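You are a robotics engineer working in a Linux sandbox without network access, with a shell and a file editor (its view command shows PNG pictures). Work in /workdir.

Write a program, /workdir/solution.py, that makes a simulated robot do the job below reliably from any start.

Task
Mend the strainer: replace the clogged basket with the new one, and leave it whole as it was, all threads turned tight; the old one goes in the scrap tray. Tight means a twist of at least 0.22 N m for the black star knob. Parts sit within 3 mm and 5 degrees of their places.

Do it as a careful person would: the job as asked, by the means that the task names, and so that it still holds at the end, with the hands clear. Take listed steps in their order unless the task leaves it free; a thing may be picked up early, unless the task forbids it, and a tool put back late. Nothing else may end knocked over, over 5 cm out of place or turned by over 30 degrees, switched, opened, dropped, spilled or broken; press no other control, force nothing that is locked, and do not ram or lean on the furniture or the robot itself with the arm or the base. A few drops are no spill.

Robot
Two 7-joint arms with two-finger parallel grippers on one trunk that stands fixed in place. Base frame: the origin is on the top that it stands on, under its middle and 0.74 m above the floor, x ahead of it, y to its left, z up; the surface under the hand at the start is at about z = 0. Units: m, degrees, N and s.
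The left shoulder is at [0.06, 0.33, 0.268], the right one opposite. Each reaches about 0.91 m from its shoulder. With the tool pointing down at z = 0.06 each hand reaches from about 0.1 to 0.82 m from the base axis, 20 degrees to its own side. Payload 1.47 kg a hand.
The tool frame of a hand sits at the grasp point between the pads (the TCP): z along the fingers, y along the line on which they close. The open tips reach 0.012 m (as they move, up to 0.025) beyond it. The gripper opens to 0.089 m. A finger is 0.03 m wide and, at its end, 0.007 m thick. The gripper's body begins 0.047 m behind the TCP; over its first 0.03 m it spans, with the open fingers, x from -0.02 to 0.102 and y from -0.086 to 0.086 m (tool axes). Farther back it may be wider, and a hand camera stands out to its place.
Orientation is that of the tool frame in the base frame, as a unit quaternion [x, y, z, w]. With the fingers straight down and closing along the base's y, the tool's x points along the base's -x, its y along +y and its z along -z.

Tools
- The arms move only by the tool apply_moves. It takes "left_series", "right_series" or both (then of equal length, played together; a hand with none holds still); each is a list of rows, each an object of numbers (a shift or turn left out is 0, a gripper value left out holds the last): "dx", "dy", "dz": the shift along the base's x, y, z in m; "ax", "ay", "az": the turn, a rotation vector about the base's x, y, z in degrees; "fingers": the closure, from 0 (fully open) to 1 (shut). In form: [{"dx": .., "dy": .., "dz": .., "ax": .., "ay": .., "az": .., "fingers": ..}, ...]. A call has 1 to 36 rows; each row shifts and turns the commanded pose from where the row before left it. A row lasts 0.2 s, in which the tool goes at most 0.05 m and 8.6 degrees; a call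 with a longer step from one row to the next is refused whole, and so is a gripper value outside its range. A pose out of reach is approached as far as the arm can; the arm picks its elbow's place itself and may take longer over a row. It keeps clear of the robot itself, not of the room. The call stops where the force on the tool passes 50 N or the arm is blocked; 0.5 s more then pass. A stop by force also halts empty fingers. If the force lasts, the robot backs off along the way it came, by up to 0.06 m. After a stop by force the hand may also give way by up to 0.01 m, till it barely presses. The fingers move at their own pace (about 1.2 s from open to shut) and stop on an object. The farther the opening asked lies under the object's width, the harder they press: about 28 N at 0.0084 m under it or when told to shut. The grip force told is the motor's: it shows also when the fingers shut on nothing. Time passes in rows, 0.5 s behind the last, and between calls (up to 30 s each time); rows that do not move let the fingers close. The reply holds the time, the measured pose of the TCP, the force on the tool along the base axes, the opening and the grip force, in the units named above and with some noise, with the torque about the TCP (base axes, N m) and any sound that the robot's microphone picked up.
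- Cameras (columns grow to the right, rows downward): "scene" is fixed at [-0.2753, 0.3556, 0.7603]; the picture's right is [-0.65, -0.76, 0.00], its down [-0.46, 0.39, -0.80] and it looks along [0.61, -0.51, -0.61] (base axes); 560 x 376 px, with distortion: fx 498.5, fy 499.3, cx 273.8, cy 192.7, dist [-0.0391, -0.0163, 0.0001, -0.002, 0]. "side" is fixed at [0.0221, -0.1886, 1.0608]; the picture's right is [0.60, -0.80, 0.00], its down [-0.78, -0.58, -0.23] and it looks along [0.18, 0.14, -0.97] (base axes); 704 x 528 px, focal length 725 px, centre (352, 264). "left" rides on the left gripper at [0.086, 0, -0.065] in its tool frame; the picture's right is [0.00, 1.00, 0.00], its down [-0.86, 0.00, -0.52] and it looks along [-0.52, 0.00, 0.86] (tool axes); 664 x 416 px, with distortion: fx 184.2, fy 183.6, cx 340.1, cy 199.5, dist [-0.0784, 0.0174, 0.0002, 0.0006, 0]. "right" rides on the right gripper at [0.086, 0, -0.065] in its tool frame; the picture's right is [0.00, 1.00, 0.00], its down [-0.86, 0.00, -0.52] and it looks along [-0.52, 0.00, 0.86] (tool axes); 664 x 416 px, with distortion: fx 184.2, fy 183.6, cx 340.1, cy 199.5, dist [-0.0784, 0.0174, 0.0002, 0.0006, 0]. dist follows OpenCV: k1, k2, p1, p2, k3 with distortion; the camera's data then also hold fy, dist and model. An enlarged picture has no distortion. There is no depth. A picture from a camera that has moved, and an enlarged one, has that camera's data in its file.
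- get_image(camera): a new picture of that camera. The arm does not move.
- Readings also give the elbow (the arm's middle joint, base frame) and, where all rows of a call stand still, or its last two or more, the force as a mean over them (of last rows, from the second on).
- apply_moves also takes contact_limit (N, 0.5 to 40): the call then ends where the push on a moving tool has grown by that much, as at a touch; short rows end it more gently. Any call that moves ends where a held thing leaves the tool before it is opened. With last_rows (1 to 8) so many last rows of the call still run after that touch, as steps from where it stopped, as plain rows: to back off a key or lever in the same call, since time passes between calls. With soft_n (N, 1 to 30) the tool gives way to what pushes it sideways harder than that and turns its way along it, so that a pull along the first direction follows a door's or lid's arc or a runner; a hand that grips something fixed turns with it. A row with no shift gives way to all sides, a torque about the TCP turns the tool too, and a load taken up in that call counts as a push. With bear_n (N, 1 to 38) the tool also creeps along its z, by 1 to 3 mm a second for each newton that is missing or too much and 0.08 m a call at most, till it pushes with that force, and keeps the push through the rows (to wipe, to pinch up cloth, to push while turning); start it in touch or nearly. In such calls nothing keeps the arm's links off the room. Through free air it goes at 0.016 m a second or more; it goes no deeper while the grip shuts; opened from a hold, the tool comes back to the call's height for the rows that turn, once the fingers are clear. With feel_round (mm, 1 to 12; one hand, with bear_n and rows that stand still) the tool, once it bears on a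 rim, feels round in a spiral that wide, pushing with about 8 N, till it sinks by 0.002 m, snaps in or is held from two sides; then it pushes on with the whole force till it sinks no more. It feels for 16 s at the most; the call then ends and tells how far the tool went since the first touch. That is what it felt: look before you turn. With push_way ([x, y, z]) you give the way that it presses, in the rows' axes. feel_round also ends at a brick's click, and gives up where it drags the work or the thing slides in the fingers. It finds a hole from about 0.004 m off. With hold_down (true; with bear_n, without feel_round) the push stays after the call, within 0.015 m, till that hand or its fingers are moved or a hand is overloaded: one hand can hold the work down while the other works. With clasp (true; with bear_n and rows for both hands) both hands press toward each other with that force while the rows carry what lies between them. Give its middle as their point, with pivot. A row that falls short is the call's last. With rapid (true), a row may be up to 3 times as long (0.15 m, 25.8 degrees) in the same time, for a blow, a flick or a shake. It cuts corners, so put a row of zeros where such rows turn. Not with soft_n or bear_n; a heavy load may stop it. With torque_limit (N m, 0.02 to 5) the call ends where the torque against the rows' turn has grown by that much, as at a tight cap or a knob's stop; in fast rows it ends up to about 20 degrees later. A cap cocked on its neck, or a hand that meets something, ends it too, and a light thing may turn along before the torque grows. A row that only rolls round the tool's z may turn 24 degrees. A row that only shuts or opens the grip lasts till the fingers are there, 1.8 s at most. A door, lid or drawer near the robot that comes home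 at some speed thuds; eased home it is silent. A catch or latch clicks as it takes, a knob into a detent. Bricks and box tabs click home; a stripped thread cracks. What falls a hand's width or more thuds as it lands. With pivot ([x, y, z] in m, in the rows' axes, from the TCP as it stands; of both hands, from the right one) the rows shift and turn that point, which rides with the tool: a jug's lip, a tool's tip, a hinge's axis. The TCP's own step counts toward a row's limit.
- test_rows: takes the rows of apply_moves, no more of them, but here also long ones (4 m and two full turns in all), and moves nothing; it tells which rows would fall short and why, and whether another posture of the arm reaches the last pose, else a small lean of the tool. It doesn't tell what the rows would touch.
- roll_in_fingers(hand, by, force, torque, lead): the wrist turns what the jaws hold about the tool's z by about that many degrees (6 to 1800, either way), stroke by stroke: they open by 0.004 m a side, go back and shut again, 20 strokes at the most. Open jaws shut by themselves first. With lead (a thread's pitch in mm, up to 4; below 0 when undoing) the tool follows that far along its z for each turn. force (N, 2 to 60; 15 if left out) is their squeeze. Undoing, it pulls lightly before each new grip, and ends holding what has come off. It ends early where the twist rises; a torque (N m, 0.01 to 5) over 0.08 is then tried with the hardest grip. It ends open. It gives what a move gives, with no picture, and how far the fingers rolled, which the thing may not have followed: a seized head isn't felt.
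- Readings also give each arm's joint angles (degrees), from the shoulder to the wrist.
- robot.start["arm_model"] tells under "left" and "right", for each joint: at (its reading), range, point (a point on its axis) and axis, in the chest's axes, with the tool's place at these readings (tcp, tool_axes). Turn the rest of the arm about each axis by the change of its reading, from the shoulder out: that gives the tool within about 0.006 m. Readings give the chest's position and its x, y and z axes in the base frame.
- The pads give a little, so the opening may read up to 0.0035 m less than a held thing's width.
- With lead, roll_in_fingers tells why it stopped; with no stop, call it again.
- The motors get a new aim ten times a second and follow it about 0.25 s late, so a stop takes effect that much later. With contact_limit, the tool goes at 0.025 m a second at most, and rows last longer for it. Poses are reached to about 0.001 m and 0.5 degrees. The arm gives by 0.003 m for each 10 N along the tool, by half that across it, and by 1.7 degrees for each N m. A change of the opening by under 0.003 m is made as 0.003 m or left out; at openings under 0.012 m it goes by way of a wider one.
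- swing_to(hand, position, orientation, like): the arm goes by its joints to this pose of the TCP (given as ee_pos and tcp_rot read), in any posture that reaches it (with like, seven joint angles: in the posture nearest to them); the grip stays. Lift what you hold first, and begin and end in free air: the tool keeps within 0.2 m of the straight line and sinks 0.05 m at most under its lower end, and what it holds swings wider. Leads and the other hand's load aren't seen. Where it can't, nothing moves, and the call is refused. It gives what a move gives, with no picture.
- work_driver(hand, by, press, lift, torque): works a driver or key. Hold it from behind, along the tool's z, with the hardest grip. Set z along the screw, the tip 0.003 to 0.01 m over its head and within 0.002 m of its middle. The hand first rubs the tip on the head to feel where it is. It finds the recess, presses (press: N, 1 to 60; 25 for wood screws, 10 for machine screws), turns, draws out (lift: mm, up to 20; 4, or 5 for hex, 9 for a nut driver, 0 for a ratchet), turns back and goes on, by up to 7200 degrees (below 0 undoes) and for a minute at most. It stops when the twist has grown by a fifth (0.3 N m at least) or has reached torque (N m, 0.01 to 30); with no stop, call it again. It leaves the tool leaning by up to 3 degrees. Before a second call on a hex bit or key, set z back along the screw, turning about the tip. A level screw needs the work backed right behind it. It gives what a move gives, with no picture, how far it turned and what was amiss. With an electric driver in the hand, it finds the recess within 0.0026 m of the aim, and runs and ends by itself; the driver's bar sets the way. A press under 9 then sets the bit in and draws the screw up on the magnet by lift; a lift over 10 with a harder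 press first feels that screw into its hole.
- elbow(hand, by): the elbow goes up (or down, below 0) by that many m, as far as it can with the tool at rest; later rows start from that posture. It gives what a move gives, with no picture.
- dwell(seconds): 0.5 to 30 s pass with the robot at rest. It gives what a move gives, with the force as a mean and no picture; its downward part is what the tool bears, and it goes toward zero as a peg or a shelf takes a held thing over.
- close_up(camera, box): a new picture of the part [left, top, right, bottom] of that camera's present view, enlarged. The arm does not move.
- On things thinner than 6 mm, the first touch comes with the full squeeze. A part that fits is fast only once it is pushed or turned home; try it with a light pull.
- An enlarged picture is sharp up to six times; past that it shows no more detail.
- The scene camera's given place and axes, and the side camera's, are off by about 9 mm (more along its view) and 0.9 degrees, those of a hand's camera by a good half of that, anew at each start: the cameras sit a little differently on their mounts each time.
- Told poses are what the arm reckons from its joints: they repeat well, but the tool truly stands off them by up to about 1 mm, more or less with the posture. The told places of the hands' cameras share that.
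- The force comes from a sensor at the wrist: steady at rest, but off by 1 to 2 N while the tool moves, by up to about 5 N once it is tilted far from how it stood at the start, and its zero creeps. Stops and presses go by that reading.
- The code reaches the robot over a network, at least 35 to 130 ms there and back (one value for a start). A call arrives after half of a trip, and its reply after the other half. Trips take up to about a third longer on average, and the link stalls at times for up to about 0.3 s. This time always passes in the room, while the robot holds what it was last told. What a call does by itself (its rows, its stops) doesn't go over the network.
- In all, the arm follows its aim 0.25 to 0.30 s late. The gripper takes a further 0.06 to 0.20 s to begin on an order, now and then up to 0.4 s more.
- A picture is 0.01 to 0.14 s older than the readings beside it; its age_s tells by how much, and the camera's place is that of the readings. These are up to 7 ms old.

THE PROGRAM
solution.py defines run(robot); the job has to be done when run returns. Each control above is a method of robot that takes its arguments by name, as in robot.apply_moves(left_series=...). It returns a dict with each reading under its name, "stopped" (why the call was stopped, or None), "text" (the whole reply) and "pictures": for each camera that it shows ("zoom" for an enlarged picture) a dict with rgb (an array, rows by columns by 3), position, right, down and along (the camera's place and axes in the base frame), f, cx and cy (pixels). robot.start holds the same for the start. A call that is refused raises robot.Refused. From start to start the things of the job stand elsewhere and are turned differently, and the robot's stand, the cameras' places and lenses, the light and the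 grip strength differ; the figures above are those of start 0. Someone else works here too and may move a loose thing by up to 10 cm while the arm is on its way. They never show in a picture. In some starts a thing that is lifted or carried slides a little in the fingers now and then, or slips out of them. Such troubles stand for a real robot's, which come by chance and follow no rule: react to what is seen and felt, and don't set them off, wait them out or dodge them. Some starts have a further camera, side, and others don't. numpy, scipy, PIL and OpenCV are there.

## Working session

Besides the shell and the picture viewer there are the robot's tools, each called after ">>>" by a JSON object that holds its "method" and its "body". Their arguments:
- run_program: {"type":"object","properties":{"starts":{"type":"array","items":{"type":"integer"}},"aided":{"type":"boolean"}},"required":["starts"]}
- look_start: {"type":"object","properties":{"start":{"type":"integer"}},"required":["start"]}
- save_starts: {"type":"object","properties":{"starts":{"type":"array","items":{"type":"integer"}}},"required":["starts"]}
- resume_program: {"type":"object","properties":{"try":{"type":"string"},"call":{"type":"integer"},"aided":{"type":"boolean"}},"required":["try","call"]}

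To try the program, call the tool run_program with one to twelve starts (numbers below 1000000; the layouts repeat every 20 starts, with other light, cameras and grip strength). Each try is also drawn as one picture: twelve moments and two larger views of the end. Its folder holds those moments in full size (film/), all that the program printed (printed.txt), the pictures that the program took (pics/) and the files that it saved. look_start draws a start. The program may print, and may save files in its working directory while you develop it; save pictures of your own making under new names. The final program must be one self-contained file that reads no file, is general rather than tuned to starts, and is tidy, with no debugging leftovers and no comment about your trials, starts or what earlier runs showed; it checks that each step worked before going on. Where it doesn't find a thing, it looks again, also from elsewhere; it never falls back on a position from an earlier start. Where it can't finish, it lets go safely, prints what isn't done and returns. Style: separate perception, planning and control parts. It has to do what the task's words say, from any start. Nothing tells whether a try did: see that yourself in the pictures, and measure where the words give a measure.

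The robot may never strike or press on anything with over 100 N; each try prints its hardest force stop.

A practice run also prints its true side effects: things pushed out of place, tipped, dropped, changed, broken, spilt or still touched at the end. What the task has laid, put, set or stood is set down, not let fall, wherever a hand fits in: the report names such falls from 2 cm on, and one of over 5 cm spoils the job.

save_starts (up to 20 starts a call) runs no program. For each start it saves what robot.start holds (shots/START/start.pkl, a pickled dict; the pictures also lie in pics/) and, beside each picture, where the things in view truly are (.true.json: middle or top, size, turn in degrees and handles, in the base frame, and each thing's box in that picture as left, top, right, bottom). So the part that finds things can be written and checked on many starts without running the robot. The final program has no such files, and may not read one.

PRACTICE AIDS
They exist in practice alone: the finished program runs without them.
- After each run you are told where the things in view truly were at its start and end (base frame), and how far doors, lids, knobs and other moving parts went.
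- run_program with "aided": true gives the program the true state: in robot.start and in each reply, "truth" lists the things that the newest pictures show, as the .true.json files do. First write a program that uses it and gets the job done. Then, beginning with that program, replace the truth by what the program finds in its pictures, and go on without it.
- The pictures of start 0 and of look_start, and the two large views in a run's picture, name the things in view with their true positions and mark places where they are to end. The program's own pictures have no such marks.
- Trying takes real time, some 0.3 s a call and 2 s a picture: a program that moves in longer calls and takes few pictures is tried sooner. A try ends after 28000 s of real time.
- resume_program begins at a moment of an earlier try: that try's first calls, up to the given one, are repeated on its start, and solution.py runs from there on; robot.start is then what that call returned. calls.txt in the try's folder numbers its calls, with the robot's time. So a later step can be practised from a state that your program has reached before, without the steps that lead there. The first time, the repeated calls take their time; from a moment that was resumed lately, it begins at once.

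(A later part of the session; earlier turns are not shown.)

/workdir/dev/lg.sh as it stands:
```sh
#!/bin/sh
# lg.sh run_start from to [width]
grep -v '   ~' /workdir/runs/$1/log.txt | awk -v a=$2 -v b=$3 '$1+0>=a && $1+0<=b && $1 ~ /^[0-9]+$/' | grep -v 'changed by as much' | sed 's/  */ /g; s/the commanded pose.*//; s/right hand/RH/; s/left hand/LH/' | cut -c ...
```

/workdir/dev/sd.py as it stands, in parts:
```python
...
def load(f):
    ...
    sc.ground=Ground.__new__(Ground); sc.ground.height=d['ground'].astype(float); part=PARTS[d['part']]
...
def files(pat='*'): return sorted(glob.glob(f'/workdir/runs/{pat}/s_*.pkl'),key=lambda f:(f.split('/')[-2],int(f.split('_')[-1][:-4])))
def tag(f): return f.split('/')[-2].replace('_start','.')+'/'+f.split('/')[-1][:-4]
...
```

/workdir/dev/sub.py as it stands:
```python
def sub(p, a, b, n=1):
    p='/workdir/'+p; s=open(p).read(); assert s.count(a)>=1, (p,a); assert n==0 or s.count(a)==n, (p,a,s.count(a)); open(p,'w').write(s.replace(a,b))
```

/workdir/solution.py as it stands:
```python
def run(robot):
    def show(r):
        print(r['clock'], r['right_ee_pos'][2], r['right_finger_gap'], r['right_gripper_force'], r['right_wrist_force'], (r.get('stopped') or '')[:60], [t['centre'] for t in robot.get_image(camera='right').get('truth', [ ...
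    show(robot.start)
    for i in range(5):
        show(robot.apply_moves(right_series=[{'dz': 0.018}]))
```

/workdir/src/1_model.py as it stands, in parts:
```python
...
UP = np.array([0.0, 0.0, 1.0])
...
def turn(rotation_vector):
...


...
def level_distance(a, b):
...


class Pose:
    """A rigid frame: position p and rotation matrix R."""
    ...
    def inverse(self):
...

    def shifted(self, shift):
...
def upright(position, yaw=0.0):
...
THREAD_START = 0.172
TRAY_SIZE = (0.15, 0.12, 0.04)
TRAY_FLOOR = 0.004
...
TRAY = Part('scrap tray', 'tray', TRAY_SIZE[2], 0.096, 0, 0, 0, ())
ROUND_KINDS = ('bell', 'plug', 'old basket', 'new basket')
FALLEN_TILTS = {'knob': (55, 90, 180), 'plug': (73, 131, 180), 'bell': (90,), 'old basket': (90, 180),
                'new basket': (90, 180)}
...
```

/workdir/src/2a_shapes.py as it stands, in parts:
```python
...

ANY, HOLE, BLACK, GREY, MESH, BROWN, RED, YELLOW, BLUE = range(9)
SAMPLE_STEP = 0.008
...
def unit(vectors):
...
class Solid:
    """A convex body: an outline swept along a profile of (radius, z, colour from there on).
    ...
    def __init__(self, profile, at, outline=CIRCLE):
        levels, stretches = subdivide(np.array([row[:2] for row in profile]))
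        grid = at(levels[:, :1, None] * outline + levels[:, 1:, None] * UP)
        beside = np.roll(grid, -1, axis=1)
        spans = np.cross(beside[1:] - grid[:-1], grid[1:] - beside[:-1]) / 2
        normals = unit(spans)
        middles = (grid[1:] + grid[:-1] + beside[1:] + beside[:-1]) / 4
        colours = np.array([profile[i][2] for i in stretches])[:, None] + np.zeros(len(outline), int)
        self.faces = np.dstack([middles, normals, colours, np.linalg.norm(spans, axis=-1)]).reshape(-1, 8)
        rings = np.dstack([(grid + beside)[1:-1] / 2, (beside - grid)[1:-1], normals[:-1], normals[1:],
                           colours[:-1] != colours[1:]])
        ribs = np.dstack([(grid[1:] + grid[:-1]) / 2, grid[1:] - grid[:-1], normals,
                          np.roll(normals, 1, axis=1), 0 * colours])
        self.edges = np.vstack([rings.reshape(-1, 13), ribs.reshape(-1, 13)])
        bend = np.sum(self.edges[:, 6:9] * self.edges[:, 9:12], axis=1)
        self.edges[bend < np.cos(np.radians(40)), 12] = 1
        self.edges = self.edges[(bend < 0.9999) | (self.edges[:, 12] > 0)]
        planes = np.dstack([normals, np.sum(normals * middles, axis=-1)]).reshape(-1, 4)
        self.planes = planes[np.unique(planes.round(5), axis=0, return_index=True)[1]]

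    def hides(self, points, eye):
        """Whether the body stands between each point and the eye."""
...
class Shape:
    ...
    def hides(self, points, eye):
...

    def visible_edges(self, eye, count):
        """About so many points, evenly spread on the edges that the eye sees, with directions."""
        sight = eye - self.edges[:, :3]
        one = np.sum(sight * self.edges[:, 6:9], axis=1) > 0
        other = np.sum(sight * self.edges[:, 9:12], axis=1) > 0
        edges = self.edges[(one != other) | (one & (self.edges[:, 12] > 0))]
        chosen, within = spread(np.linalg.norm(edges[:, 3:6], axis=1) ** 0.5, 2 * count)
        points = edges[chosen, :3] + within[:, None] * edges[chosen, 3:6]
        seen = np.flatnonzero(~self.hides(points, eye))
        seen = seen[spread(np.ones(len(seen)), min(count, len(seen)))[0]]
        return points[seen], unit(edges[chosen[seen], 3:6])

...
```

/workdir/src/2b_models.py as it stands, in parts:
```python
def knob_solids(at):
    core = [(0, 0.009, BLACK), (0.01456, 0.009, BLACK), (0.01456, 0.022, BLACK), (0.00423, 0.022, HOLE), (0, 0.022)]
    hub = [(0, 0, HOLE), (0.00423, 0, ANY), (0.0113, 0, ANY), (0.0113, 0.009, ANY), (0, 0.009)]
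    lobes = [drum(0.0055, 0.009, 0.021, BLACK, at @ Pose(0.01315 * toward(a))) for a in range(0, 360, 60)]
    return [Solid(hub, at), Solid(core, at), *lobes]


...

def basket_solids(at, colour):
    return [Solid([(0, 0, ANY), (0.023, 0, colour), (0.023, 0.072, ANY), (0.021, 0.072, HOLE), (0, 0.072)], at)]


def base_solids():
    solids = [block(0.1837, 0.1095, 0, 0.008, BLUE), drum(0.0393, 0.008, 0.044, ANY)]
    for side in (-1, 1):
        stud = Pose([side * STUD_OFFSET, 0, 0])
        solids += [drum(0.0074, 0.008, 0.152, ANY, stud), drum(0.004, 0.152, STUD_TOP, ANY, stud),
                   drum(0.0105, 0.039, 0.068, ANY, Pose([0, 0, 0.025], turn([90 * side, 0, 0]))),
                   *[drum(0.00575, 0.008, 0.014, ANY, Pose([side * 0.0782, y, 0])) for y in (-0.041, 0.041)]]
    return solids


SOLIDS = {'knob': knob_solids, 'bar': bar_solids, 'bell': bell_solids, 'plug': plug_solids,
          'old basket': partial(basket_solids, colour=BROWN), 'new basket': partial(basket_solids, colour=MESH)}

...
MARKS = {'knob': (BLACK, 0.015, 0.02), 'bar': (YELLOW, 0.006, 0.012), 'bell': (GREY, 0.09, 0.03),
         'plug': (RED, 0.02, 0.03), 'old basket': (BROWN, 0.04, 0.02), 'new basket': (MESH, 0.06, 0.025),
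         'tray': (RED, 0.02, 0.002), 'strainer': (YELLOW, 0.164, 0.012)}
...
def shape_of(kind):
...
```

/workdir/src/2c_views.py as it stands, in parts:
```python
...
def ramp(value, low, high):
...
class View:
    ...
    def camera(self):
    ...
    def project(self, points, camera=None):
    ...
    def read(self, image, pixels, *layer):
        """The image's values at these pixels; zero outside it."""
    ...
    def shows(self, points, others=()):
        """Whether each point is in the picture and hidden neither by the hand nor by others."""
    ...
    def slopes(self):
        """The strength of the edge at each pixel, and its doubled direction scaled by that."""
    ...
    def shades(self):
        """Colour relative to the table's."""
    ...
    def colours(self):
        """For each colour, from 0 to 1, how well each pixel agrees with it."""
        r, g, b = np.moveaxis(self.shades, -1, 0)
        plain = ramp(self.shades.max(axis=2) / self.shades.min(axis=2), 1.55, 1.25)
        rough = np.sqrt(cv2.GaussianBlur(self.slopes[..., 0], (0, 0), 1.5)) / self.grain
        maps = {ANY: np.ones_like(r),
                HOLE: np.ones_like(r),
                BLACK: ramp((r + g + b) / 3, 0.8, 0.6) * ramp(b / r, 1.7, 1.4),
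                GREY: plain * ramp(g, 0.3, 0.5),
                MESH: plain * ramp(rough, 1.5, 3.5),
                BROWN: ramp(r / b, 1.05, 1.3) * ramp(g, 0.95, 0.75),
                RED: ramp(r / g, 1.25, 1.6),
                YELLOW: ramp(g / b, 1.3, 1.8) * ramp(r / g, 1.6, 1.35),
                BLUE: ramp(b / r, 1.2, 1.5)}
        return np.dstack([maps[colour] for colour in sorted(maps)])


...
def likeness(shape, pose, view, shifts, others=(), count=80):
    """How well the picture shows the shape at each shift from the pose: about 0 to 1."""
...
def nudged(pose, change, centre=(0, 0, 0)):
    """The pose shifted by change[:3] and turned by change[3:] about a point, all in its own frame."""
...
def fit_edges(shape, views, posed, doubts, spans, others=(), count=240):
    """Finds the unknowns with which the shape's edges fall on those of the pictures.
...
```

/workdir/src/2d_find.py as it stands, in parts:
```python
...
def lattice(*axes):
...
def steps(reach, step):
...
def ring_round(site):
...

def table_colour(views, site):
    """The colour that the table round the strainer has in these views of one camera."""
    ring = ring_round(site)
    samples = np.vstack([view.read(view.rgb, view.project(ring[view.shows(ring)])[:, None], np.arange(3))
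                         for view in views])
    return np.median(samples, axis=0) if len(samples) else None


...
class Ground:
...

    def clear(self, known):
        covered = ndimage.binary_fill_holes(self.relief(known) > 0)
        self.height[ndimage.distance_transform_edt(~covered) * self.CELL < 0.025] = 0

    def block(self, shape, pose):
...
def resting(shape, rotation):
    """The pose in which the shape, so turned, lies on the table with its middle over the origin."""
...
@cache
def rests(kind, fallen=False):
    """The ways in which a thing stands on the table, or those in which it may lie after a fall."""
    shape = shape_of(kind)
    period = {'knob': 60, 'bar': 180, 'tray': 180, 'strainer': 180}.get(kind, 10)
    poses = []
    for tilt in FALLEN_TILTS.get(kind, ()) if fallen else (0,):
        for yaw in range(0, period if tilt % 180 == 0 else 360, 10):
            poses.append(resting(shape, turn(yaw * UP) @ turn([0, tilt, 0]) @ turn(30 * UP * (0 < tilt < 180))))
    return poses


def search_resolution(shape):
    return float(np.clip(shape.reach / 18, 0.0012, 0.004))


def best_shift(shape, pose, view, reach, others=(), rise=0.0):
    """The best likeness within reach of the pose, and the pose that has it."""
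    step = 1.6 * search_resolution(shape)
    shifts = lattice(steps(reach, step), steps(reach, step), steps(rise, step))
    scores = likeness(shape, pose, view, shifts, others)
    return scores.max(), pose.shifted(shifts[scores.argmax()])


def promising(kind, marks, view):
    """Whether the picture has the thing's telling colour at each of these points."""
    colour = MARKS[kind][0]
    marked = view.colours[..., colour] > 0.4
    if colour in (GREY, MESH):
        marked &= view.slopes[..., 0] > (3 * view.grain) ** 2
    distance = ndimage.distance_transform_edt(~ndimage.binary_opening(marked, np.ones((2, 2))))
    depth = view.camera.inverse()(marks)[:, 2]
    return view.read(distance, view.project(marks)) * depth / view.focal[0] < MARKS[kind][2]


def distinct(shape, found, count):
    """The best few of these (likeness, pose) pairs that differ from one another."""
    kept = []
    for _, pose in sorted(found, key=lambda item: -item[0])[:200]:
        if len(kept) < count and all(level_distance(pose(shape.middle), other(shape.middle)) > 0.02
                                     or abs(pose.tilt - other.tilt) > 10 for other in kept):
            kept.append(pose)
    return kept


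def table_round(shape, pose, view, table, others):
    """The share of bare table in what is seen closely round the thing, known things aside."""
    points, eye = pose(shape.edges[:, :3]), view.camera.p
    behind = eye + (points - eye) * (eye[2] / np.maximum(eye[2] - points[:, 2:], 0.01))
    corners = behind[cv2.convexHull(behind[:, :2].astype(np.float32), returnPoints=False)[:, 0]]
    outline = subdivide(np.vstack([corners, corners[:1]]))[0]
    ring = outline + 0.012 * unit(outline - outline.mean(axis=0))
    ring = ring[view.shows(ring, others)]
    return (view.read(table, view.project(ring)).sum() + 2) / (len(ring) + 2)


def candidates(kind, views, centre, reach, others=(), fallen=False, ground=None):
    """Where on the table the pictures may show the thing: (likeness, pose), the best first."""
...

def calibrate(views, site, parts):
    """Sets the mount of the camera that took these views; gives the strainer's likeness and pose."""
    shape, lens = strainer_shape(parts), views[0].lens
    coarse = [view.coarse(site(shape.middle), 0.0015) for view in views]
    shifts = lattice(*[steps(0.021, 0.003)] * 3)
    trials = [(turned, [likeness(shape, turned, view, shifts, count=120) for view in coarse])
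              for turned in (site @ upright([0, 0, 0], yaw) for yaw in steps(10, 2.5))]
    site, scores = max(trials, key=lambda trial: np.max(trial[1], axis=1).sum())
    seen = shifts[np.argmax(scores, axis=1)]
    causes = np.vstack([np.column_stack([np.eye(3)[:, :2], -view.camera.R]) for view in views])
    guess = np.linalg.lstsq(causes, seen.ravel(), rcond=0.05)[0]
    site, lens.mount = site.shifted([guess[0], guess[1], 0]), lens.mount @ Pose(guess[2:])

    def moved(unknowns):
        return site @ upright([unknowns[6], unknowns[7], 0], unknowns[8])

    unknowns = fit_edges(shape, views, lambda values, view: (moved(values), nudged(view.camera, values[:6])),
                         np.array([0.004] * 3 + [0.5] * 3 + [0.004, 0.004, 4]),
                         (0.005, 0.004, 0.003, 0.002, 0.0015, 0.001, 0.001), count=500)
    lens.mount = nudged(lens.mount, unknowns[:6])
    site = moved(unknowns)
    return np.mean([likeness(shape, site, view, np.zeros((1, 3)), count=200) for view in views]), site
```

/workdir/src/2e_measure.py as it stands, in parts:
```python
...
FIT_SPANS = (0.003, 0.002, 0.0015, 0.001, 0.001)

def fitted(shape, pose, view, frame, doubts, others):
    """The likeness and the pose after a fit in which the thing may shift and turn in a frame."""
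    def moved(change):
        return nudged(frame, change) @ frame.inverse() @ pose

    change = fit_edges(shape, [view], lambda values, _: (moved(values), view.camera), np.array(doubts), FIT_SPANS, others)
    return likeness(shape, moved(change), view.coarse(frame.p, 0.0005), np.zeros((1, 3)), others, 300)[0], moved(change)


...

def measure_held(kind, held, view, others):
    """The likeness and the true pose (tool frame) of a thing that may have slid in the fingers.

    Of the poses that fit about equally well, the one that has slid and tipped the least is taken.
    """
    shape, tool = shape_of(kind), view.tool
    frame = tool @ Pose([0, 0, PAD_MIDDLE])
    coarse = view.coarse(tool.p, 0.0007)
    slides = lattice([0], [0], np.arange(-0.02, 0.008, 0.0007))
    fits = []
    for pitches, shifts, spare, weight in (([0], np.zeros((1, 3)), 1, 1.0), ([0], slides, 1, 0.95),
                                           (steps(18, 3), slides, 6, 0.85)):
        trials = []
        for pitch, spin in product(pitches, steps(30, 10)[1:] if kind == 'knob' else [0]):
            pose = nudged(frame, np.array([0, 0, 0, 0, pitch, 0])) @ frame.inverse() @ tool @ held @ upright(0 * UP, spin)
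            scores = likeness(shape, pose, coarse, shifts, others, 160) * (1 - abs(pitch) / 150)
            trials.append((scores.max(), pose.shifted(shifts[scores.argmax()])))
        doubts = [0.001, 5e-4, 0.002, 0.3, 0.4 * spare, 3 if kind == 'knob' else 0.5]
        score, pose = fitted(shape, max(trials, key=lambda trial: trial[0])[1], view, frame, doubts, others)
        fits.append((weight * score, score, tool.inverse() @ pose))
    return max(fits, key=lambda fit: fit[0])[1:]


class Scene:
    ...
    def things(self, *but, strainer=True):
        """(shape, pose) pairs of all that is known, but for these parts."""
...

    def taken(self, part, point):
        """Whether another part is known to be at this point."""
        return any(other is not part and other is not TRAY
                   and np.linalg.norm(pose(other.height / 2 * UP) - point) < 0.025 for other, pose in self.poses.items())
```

```bash
cd /workdir
python3 - <<'E'
exec(open('/workdir/dev/sub.py').read())
# shapes / colours
sub('src/2a_shapes.py',"ANY, HOLE, BLACK, GREY, MESH, BROWN, RED, YELLOW, BLUE = range(9)","ANY, HOLE, BLACK, GREY, BRIGHT, SMOOTH, MESH, BROWN, RED, YELLOW, BLUE = range(11)")
sub('src/2a_shapes.py',"colours[:-1] != colours[1:]])","(colours[:-1] != colours[1:]) & (np.minimum(colours[:-1], colours[1:]) <= HOLE)])")
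sub('src/2a_shapes.py','''    def visible_edges(self, eye, count):
        """About so many points, evenly spread on the edges that the eye sees, with directions."""
        sight = eye - self.edges[:, :3]
        one = np.sum(sight * self.edges[:, 6:9], axis=1) > 0
        other = np.sum(sight * self.edges[:, 9:12], axis=1) > 0
        edges = self.edges[(one != other) | (one & (self.edges[:, 12] > 0))]
''','''    def facing_edges(self, eye):
        sight = eye - self.edges[:, :3]
        one = np.sum(sight * self.edges[:, 6:9], axis=1) > 0
        other = np.sum(sight * self.edges[:, 9:12], axis=1) > 0
        return self.edges[(one != other) | (one & (self.edges[:, 12] > 0))]

    def apparent_length(self, eye):
        """The length of all the edges that the eye sees, as it sees them."""
        edges = self.facing_edges(eye)
        edges = edges[~self.hides(edges[:, :3], eye)]
        return np.linalg.norm(np.cross(edges[:, 3:6], unit(eye - edges[:, :3])), axis=1).sum()

    def visible_edges(self, eye, count):
        """About so many points, evenly spread on the edges that the eye sees, with directions."""
        edges = self.facing_edges(eye)
''')
sub('src/2b_models.py',"hub = [(0, 0, HOLE), (0.00423, 0, ANY), (0.0113, 0, ANY), (0.0113, 0.009, ANY), (0, 0.009)]","hub = [(0, 0, HOLE), (0.00423, 0, BRIGHT), (0.0113, 0, BRIGHT), (0.0113, 0.009, ANY), (0, 0.009)]")
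sub('src/2b_models.py','''def basket_solids(at, colour):
    return [Solid([(0, 0, ANY), (0.023, 0, colour), (0.023, 0.072, ANY), (0.021, 0.072, HOLE), (0, 0.072)], at)]''','''def basket_solids(at, wall, bottom):
    return [Solid([(0, 0, bottom), (0.023, 0, bottom), (0.023, 0.008, wall), (0.023, 0.072, ANY),
                   (0.021, 0.072, HOLE), (0, 0.072)], at)]''')
sub('src/2b_models.py',"""          'old basket': partial(basket_solids, colour=BROWN), 'new basket': partial(basket_solids, colour=MESH)}""","""          'old basket': partial(basket_solids, wall=BROWN, bottom=BROWN),
          'new basket': partial(basket_solids, wall=MESH, bottom=SMOOTH)}""")
sub('src/2c_views.py',"""                MESH: plain""","""                BRIGHT: plain * ramp(g, 0.5, 0.8),
                SMOOTH: ramp(rough, 8, 3),
                MESH: plain""")
# table mask, ground
s=open('src/2d_find.py').read()
a=s.index('def table_colour'); b=s.index('    def clear(self, known)')
s=s[:a]+'''def warmth(colours):
    return np.log((colours[..., 0] + 1e-3) / (colours[..., 2] + 1e-3))


def table_colour(views, site):
    """The colour that the table round the strainer has in these views of one camera.

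    The leaflet's card may be nearly as grey, but is warmer.
    """
    ring = ring_round(site)
    samples = np.vstack([view.read(view.rgb, view.project(ring[view.shows(ring)])[:, None], np.arange(3))
                         for view in views])
    if not len(samples):
        return None
    warmths = warmth(samples)
    typical = max(warmths, key=lambda value: np.sum(np.abs(warmths - value) < 0.025) * (1 - 4 * value))
    alike = samples[np.abs(warmths - typical) < 0.03]
    return np.median(alike[:, 1]) * alike.sum(axis=0) / alike[:, 1].sum()


def table_pixels(view, seeds):
    """The pixels of bare table: smooth grey that hangs together with that at the seeds."""
    brightness = view.shades.mean(axis=2)
    smooth = view.slopes[..., 0] < np.maximum(3.2 * view.grain, 0.014) ** 2
    plain = (view.shades.max(axis=2) < 1.16 * view.shades.min(axis=2)) & (cv2.blur(warmth(view.shades), (5, 5)) < 0.04)
    alike = (smooth & plain & (brightness > 0.45) & (brightness < 1.4)).astype(np.uint8)
    _, regions = cv2.connectedComponents(cv2.morphologyEx(alike, cv2.MORPH_OPEN, np.ones((4, 4))), connectivity=4)
    hits = np.bincount(view.read(regions, view.project(seeds[view.shows(seeds)])), minlength=1)
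    table = [region for region in np.flatnonzero(hits >= 4)
             if region and 0.7 < np.median(brightness[regions == region]) < 1.2]
    return cv2.morphologyEx(np.isin(regions, table).astype(np.uint8), cv2.MORPH_CLOSE, np.ones((7, 7))) > 0


class Ground:
    """An upper bound on the height of whatever stands on the table, apart from the known things.

    Space through which a camera saw the table is empty, and so is all above it.
    """
    CELL = 0.005
    CORNER = np.array([-0.35, -0.85])
    SIZE = (300, 340)
    LEVELS = np.arange(20) * 0.014

    def __init__(self, views, site, known):
        spots = self.CORNER + lattice(*[np.arange(0, n, 2) + 1 for n in self.SIZE]) * self.CELL
        points = np.dstack([spots[:, None].repeat(len(self.LEVELS), 1), self.LEVELS + np.zeros((len(spots), 1))])
        empty = np.any([view.read(table_pixels(view, ring_round(site)), view.project(points)) for view in views], axis=0)
        heights = np.cumprod(~empty, axis=1).sum(axis=1) * self.LEVELS[1]
        self.height = np.kron(heights.reshape(self.SIZE[0] // 2, -1), np.ones((2, 2)))
        self.clear(known)

    def bare_near(self, points, distance):
        """Whether bare table was seen within that distance of each point."""
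        return ndimage.distance_transform_edt(self.height > 0)[self.cells(points)] * self.CELL <= distance

    def in_sight(self, points, eye):
        """Whether nothing that was found standing on the table can hide each point from the eye."""
        rays = points[:, None] + np.linspace(0.1, 0.9, 24)[:, None] * (eye - points)[:, None]
        return np.all(self.height[self.cells(rays)] < rays[..., 2] + 0.02, axis=1)

    def something_new(self, view, points):
        """Whether the picture shows something other than the table at or beside each point."""
        table = table_pixels(view, points[self.bare_near(points, 0)] * (1 - UP))
        depth = view.camera.inverse()(points)[:, 2]
        return view.read(ndimage.distance_transform_edt(table), view.project(points)) * depth / view.focal[0] < 0.015

'''+s[b:]
a=s.index('def table_round'); b=s.index('def calibrate')
s=s[:a]+'''def candidates(kind, views, centre, reach, others=(), ground=None):
    """Where on the table the pictures may show the thing: (likeness, pose), the best first.

    With the ground as it was mapped before, the thing is sought where it has changed, and may have fallen over.
    """
    shape = shape_of(kind)
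    poses = rests(kind, 30, fallen=True) if ground else rests(kind, 10, fallen=False)
    cells = np.array([centre[0], centre[1], 0]) + lattice(steps(reach, 0.03), steps(reach, 0.03), [0])
    cells = cells[np.linalg.norm(cells[:, :2] - centre[:2], axis=1) < reach + 0.02]
    middles = cells + UP * np.mean([pose(MARKS[kind][1] * UP)[2] for pose in poses])
    shown = np.array([view.shows(middles, others) for view in views])
    votes = np.array([ground.something_new(view, middles) for view in views]) if ground else True
    if ground:
        shown &= ground.bare_near(cells, 0.025) & np.array([ground.in_sight(middles, view.camera.p) for view in views])
    views = [view.coarse(view.camera.p * [1, 1, 0] + middles[0, 2] * UP, search_resolution(shape)) for view in views]
    votes = votes & shown & np.array([promising(kind, middles, view) for view in views])
    votes &= 2 * votes.sum(axis=0) >= shown.sum(axis=0)
    nearness = np.array([1 / np.linalg.norm(middles - view.camera.p, axis=1) for view in views]) * votes
    found = [best_shift(shape, pose.shifted(cells[i]), [views[k]], 0.016, others)
             for i in range(len(cells)) for k in np.argsort(-nearness[:, i])[:1 if ground else 2] if votes[k, i]
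             for pose in poses]
    ranked = []
    for pose in distinct(shape, found, 10):
        scores = [best_shift(shape, pose, [view], 0.008, others)[0] for view in views
                  if view.shows(pose(shape.middle)[None], others)[0]]
        ranked.append((sum(scores) / (len(scores) + 0.2), pose))
    return sorted(ranked, key=lambda item: -item[0])


'''+s[b:]
a=s.index('@cache\ndef rests'); b=s.index('def search_resolution')
s=s[:a]+'''@cache
def rests(kind, step, fallen):
    """The ways in which a thing stands on the table, and if asked those in which it lies after a fall."""
    shape = shape_of(kind)
    period = {'knob': 60, 'bar': 180, 'tray': 180, 'strainer': 180}.get(kind, 10)
    return [resting(shape, turn(yaw * UP) @ turn([0, tilt, 0]) @ turn(30 * UP * (0 < tilt < 180)))
            for tilt in (0, *FALLEN_TILTS.get(kind, ()) * fallen)
            for yaw in (range(0, 360, step) if tilt % 180 else range(0, period, 10))]


'''+s[b:]
a=s.index('def best_shift'); b=s.index('def promising')
s=s[:a]+'''def best_of(shape, pose, views, shifts, others, count=80):
    """The best mean likeness in the views among these shifts, and the pose that has it."""
    scores = np.mean([likeness(shape, pose, view, shifts, others, count) for view in views], axis=0)
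    return scores.max(), pose.shifted(shifts[scores.argmax()])


def best_shift(shape, pose, views, reach, others=()):
    step = 1.6 * search_resolution(shape)
    return best_of(shape, pose, views, lattice(steps(reach, step), steps(reach, step), [0]), others)


'''+s[b:]
open('src/2d_find.py','w').write(s)
s=open('src/2e_measure.py').read()
a=s.index('def fitted'); b=s.index('def measure_held')
s=s[:a]+'''def fitted(shape, pose, views, frame, doubts, others):
    """The likeness and the pose after a fit in which the thing may shift and turn in a frame."""
    def moved(change):
        return nudged(frame, change) @ frame.inverse() @ pose

    change = fit_edges(shape, views, lambda values, view: (moved(values), view.camera), np.array(doubts),
                       FIT_SPANS, others)
    return best_of(shape, moved(change), [view.coarse(frame.p, 0.0005) for view in views], np.zeros((1, 3)), others, 300)


def measure_resting(kind, pose, views, others, reach):
    """The likeness and the true pose of a thing that lies about as posed."""
    shape = shape_of(kind)
    frame = Pose(pose(shape.middle))
    level = pose.tilt < 5 or pose.tilt > 175
    yaws = [0] if level and kind in ROUND_KINDS else steps(30 if level else 12, 6)
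    coarse = [view.coarse(frame.p, search_resolution(shape) * 0.7) for view in views]
    pose = best_fit(best_shift(shape, frame @ upright([0, 0, 0], yaw) @ frame.inverse() @ pose, coarse, reach, others)
                    for yaw in yaws)[1]
    shifts = lattice(steps(reach, 0.0008), steps(reach, 0.0008), [0])
    pose = best_of(shape, pose, [view.coarse(frame.p, 0.0008) for view in views], shifts, others, 400)[1]
    doubts = [0.004, 0.004, 3e-4, 0.01, 0.01, 6] if level else [0.004, 0.004, 0.001, 4, 4, 6]
    return fitted(shape, pose, views, Pose(pose(shape.middle)), doubts, others)


def identify(kind, point, floor, views, others):
    """The likeness and the pose of a thing that stands or lies near the point, on a floor of that height.

    Of poses that fit alike, the one that accounts for more of the edges is taken.
    """
    shape = shape_of(kind)

    def merit(fit):
        return (fit[0] - 0.25) * sum(shape.apparent_length(fit[1].inverse()(view.camera.p)) for view in views)

    coarse = [view.coarse(point, search_resolution(shape) * 0.7) for view in views]
    found = [best_shift(shape, pose.shifted([point[0], point[1], floor]), coarse, 0.025, others)
             for pose in rests(kind, 15, fallen=True)]
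    return max((measure_resting(kind, pose, views, others, shape.reach / 4) for pose in distinct(shape, found, 5)),
               key=merit)


'''+s[b:]
s=s.replace("max(trials, key=lambda trial: trial[0])[1], view, frame","best_fit(trials)[1], [view], frame").replace("return max(fits, key=lambda fit: fit[0])[1:]","return best_fit(fits)[1:]")
s=s.replace('''def fitted(''','''def best_fit(fits):
    return max(fits, key=lambda fit: fit[0])


def fitted(''')
s=s.replace('''    def taken(self, part, point):''','''    def floor(self, point):
        """The height of what a small thing at this point would lie on."""
        if np.all(np.abs(self.site.inverse()(point)[:2]) < np.array(BASE_SIZE[:2]) / 2):
            return BASE_SIZE[2]
        return TRAY_FLOOR * self.over_tray(point)

    def over_tray(self, points):
        if TRAY not in self.poses:
            return False
        return np.all(np.abs(self.poses[TRAY].inverse()(points)[..., :2]) < np.array(TRAY_SIZE[:2]) / 2, axis=-1)

    def taken(self, part, point):''')
open('src/2e_measure.py','w').write(s)
sub('src/2d_find.py',"""                                     or abs(pose.tilt - other.tilt) > 10 for other in kept):""","""                                     or pose.axis @ other.axis < 0.9 for other in kept):""")
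sub('src/1_model.py',"TRAY_SIZE = (","BASE_SIZE = (0.1837, 0.1095, 0.008)\nTRAY_SIZE = (")
sub('src/2b_models.py',"block(0.1837, 0.1095, 0, 0.008, BLUE)","block(*BASE_SIZE[:2], 0, BASE_SIZE[2], BLUE)")
E
cat > /tmp/a.py <<'E'
exec(open('/workdir/dev/sd.py').read())
last=set()
for f in files('015*'):
    d,sc,part,V,T=load(f)
    if T is None or T['centre'][2]>.07: continue
    key=(f.split('/')[-2],part.name,tuple(np.round(T['centre'],2)),len(V))
    if key in last or len(V)>2: continue
    last.add(key); c=np.array(T['centre']); t=time.time(); sh=shape_of(part.kind)
    C=[(s,p) for s,p in candidates(part.kind,V,d['centre'],d['reach'],sc.things(part),sc.ground) if not sc.taken(part,p(sh.middle))]
    hit=[level_distance(p(sh.middle),c)<.025 for s,p in C]
    print(tag(f)[4:],part.kind,T['tilt'],len(V),f'{time.time()-t:.0f}s','rank',hit.index(True) if any(hit) else '-', 'true %.2f'%max([s for (s,p),h in zip(C,hit) if h],default=0),'false %.2f'%max([s for (s,p),h in zip(C,hit) if not h],default=0), 'd %.2f'%level_distance(c,d['centre']))
E
OMP_NUM_THREADS=1 timeout 500 python3 -u /tmp/a.py 2>&1 | tail -45
```

```text
11/s_298 plug 0 1 3s rank 0 true 0.59 false 0.40 d 0.03
11/s_325 knob 0 1 9s rank 0 true 0.41 false 0.34 d 0.02
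11/s_354 bell 0 1 3s rank 0 true 0.48 false 0.31 d 0.06
11/s_378 new basket 0 1 2s rank 0 true 0.36 false 0.36 d 0.08
11/s_387 new basket 0 2 5s rank 0 true 0.41 false 0.38 d 0.08
11/s_473 new basket 180 1 2s rank 0 true 0.35 false 0.32 d 0.14
11/s_482 new basket 180 2 5s rank 0 true 0.37 false 0.34 d 0.14
11/s_616 bar 0 1 0s rank 0 true 0.55 false 0.36 d 0.03
11/s_624 bar 0 2 1s rank 0 true 0.60 false 0.39 d 0.03
11/s_650 knob 180 1 7s rank 1 true 0.33 false 0.39 d 0.13
11/s_657 knob 180 2 23s rank 4 true 0.40 false 0.48 d 0.13
11/s_692 knob 90 1 8s rank - true 0.00 false 0.47 d 0.01
11/s_747 knob 90 2 30s rank - true 0.00 false 0.52 d 0.01
11/s_899 plug 0 2 6s rank 0 true 0.80 false 0.31 d 0.02
11/s_1049 bell 0 2 7s rank 0 true 0.54 false 0.39 d 0.00
11/s_1300 bell 90 1 2s rank 2 true 0.36 false 0.42 d 0.07
11/s_1367 bell 90 2 7s rank 0 true 0.40 false 0.40 d 0.07
7/s_302 new basket 90 1 2s rank 1 true 0.35 false 0.38 d 0.05
7/s_311 new basket 90 2 8s rank 0 true 0.40 false 0.32 d 0.05
7/s_692 bar 0 1 0s rank 0 true 0.55 false 0.43 d 0.02
7/s_698 bar 0 2 1s rank 0 true 0.61 false 0.47 d 0.02
7/s_724 knob 180 1 10s rank - true 0.00 false 0.43 d 0.23
7/s_731 knob 180 2 22s rank - true 0.00 false 0.39 d 0.23
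7/s_1089 knob 90 1 11s rank - true 0.00 false 0.37 d 0.01
7/s_1095 knob 90 2 21s rank - true 0.00 false 0.46 d 0.01
7/s_1136 knob 55 1 7s rank 3 true 0.32 false 0.42 d 0.01
7/s_1141 knob 55 2 18s rank - true 0.00 false 0.41 d 0.01
9/s_341 new basket 90 1 2s rank 0 true 0.35 false 0.22 d 0.05
9/s_462 new basket 90 1 2s rank 0 true 0.40 false 0.27 d 0.05
9/s_471 new basket 90 2 6s rank 0 true 0.39 false 0.33 d 0.05
9/s_648 new basket 0 1 2s rank 0 true 0.31 false 0.27 d 0.02
9/s_703 bar 0 1 0s rank 0 true 0.51 false 0.24 d 0.02
9/s_711 bar 0 2 0s rank 0 true 0.53 false 0.22 d 0.02
9/s_737 knob 90 1 3s rank 1 true 0.28 false 0.29 d 0.09
9/s_742 knob 90 2 16s rank - true 0.00 false 0.41 d 0.09
9/s_949 knob 90 1 7s rank - true 0.00 false 0.47 d 0.29
9/s_957 knob 90 2 18s rank 5 true 0.40 false 0.51 d 0.29
```

```bash
cd /workdir && wc -l src/* dev/* && cat build.sh
```

```text
   172 src/1_model.py
   134 src/2a_shapes.py
    79 src/2b_models.py
   208 src/2c_views.py
   211 src/2d_find.py
   123 src/2e_measure.py
   363 src/3_planning.py
   138 src/4_control.py
   395 src/5_job.py
     0 dev/dims.json
    79 dev/dims.py
    44 dev/dropper.py
    16 dev/e1.py
    11 dev/e2.py
    20 dev/e3.py
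    43 dev/e4.py
    30 dev/e5.py
    39 dev/e6.py
    13 dev/e7.py
    39 dev/e8.py
    26 dev/e9.py
    26 dev/eng.py
    95 dev/hooks.py
    10 dev/k1.py
    21 dev/kin.py
     3 dev/lg.sh
    11 dev/m.py
     4 dev/mounts.pkl
   191 dev/probe.py
    15 dev/rec.py
    31 dev/sd.py
     2 dev/sub.py
    10 dev/surv.py
    10 dev/t1.py
    16 dev/t2.py
     9 dev/t3.py
    20 dev/t4.py
    16 dev/t5.py
    20 dev/t6.py
    25 dev/t7.py
     7 dev/t7r.py
    21 dev/t8.py
    64 dev/xlib.py
  2810 total
#!/bin/sh
# build.sh [dev] [extra files]
cd /workdir; cat src/*.py > solution.py
if [ "$1" = dev ]; then shift; cat dev/hooks.py "$@" >> solution.py; fi
python3 -m py_compile solution.py && wc -l solution.py
```

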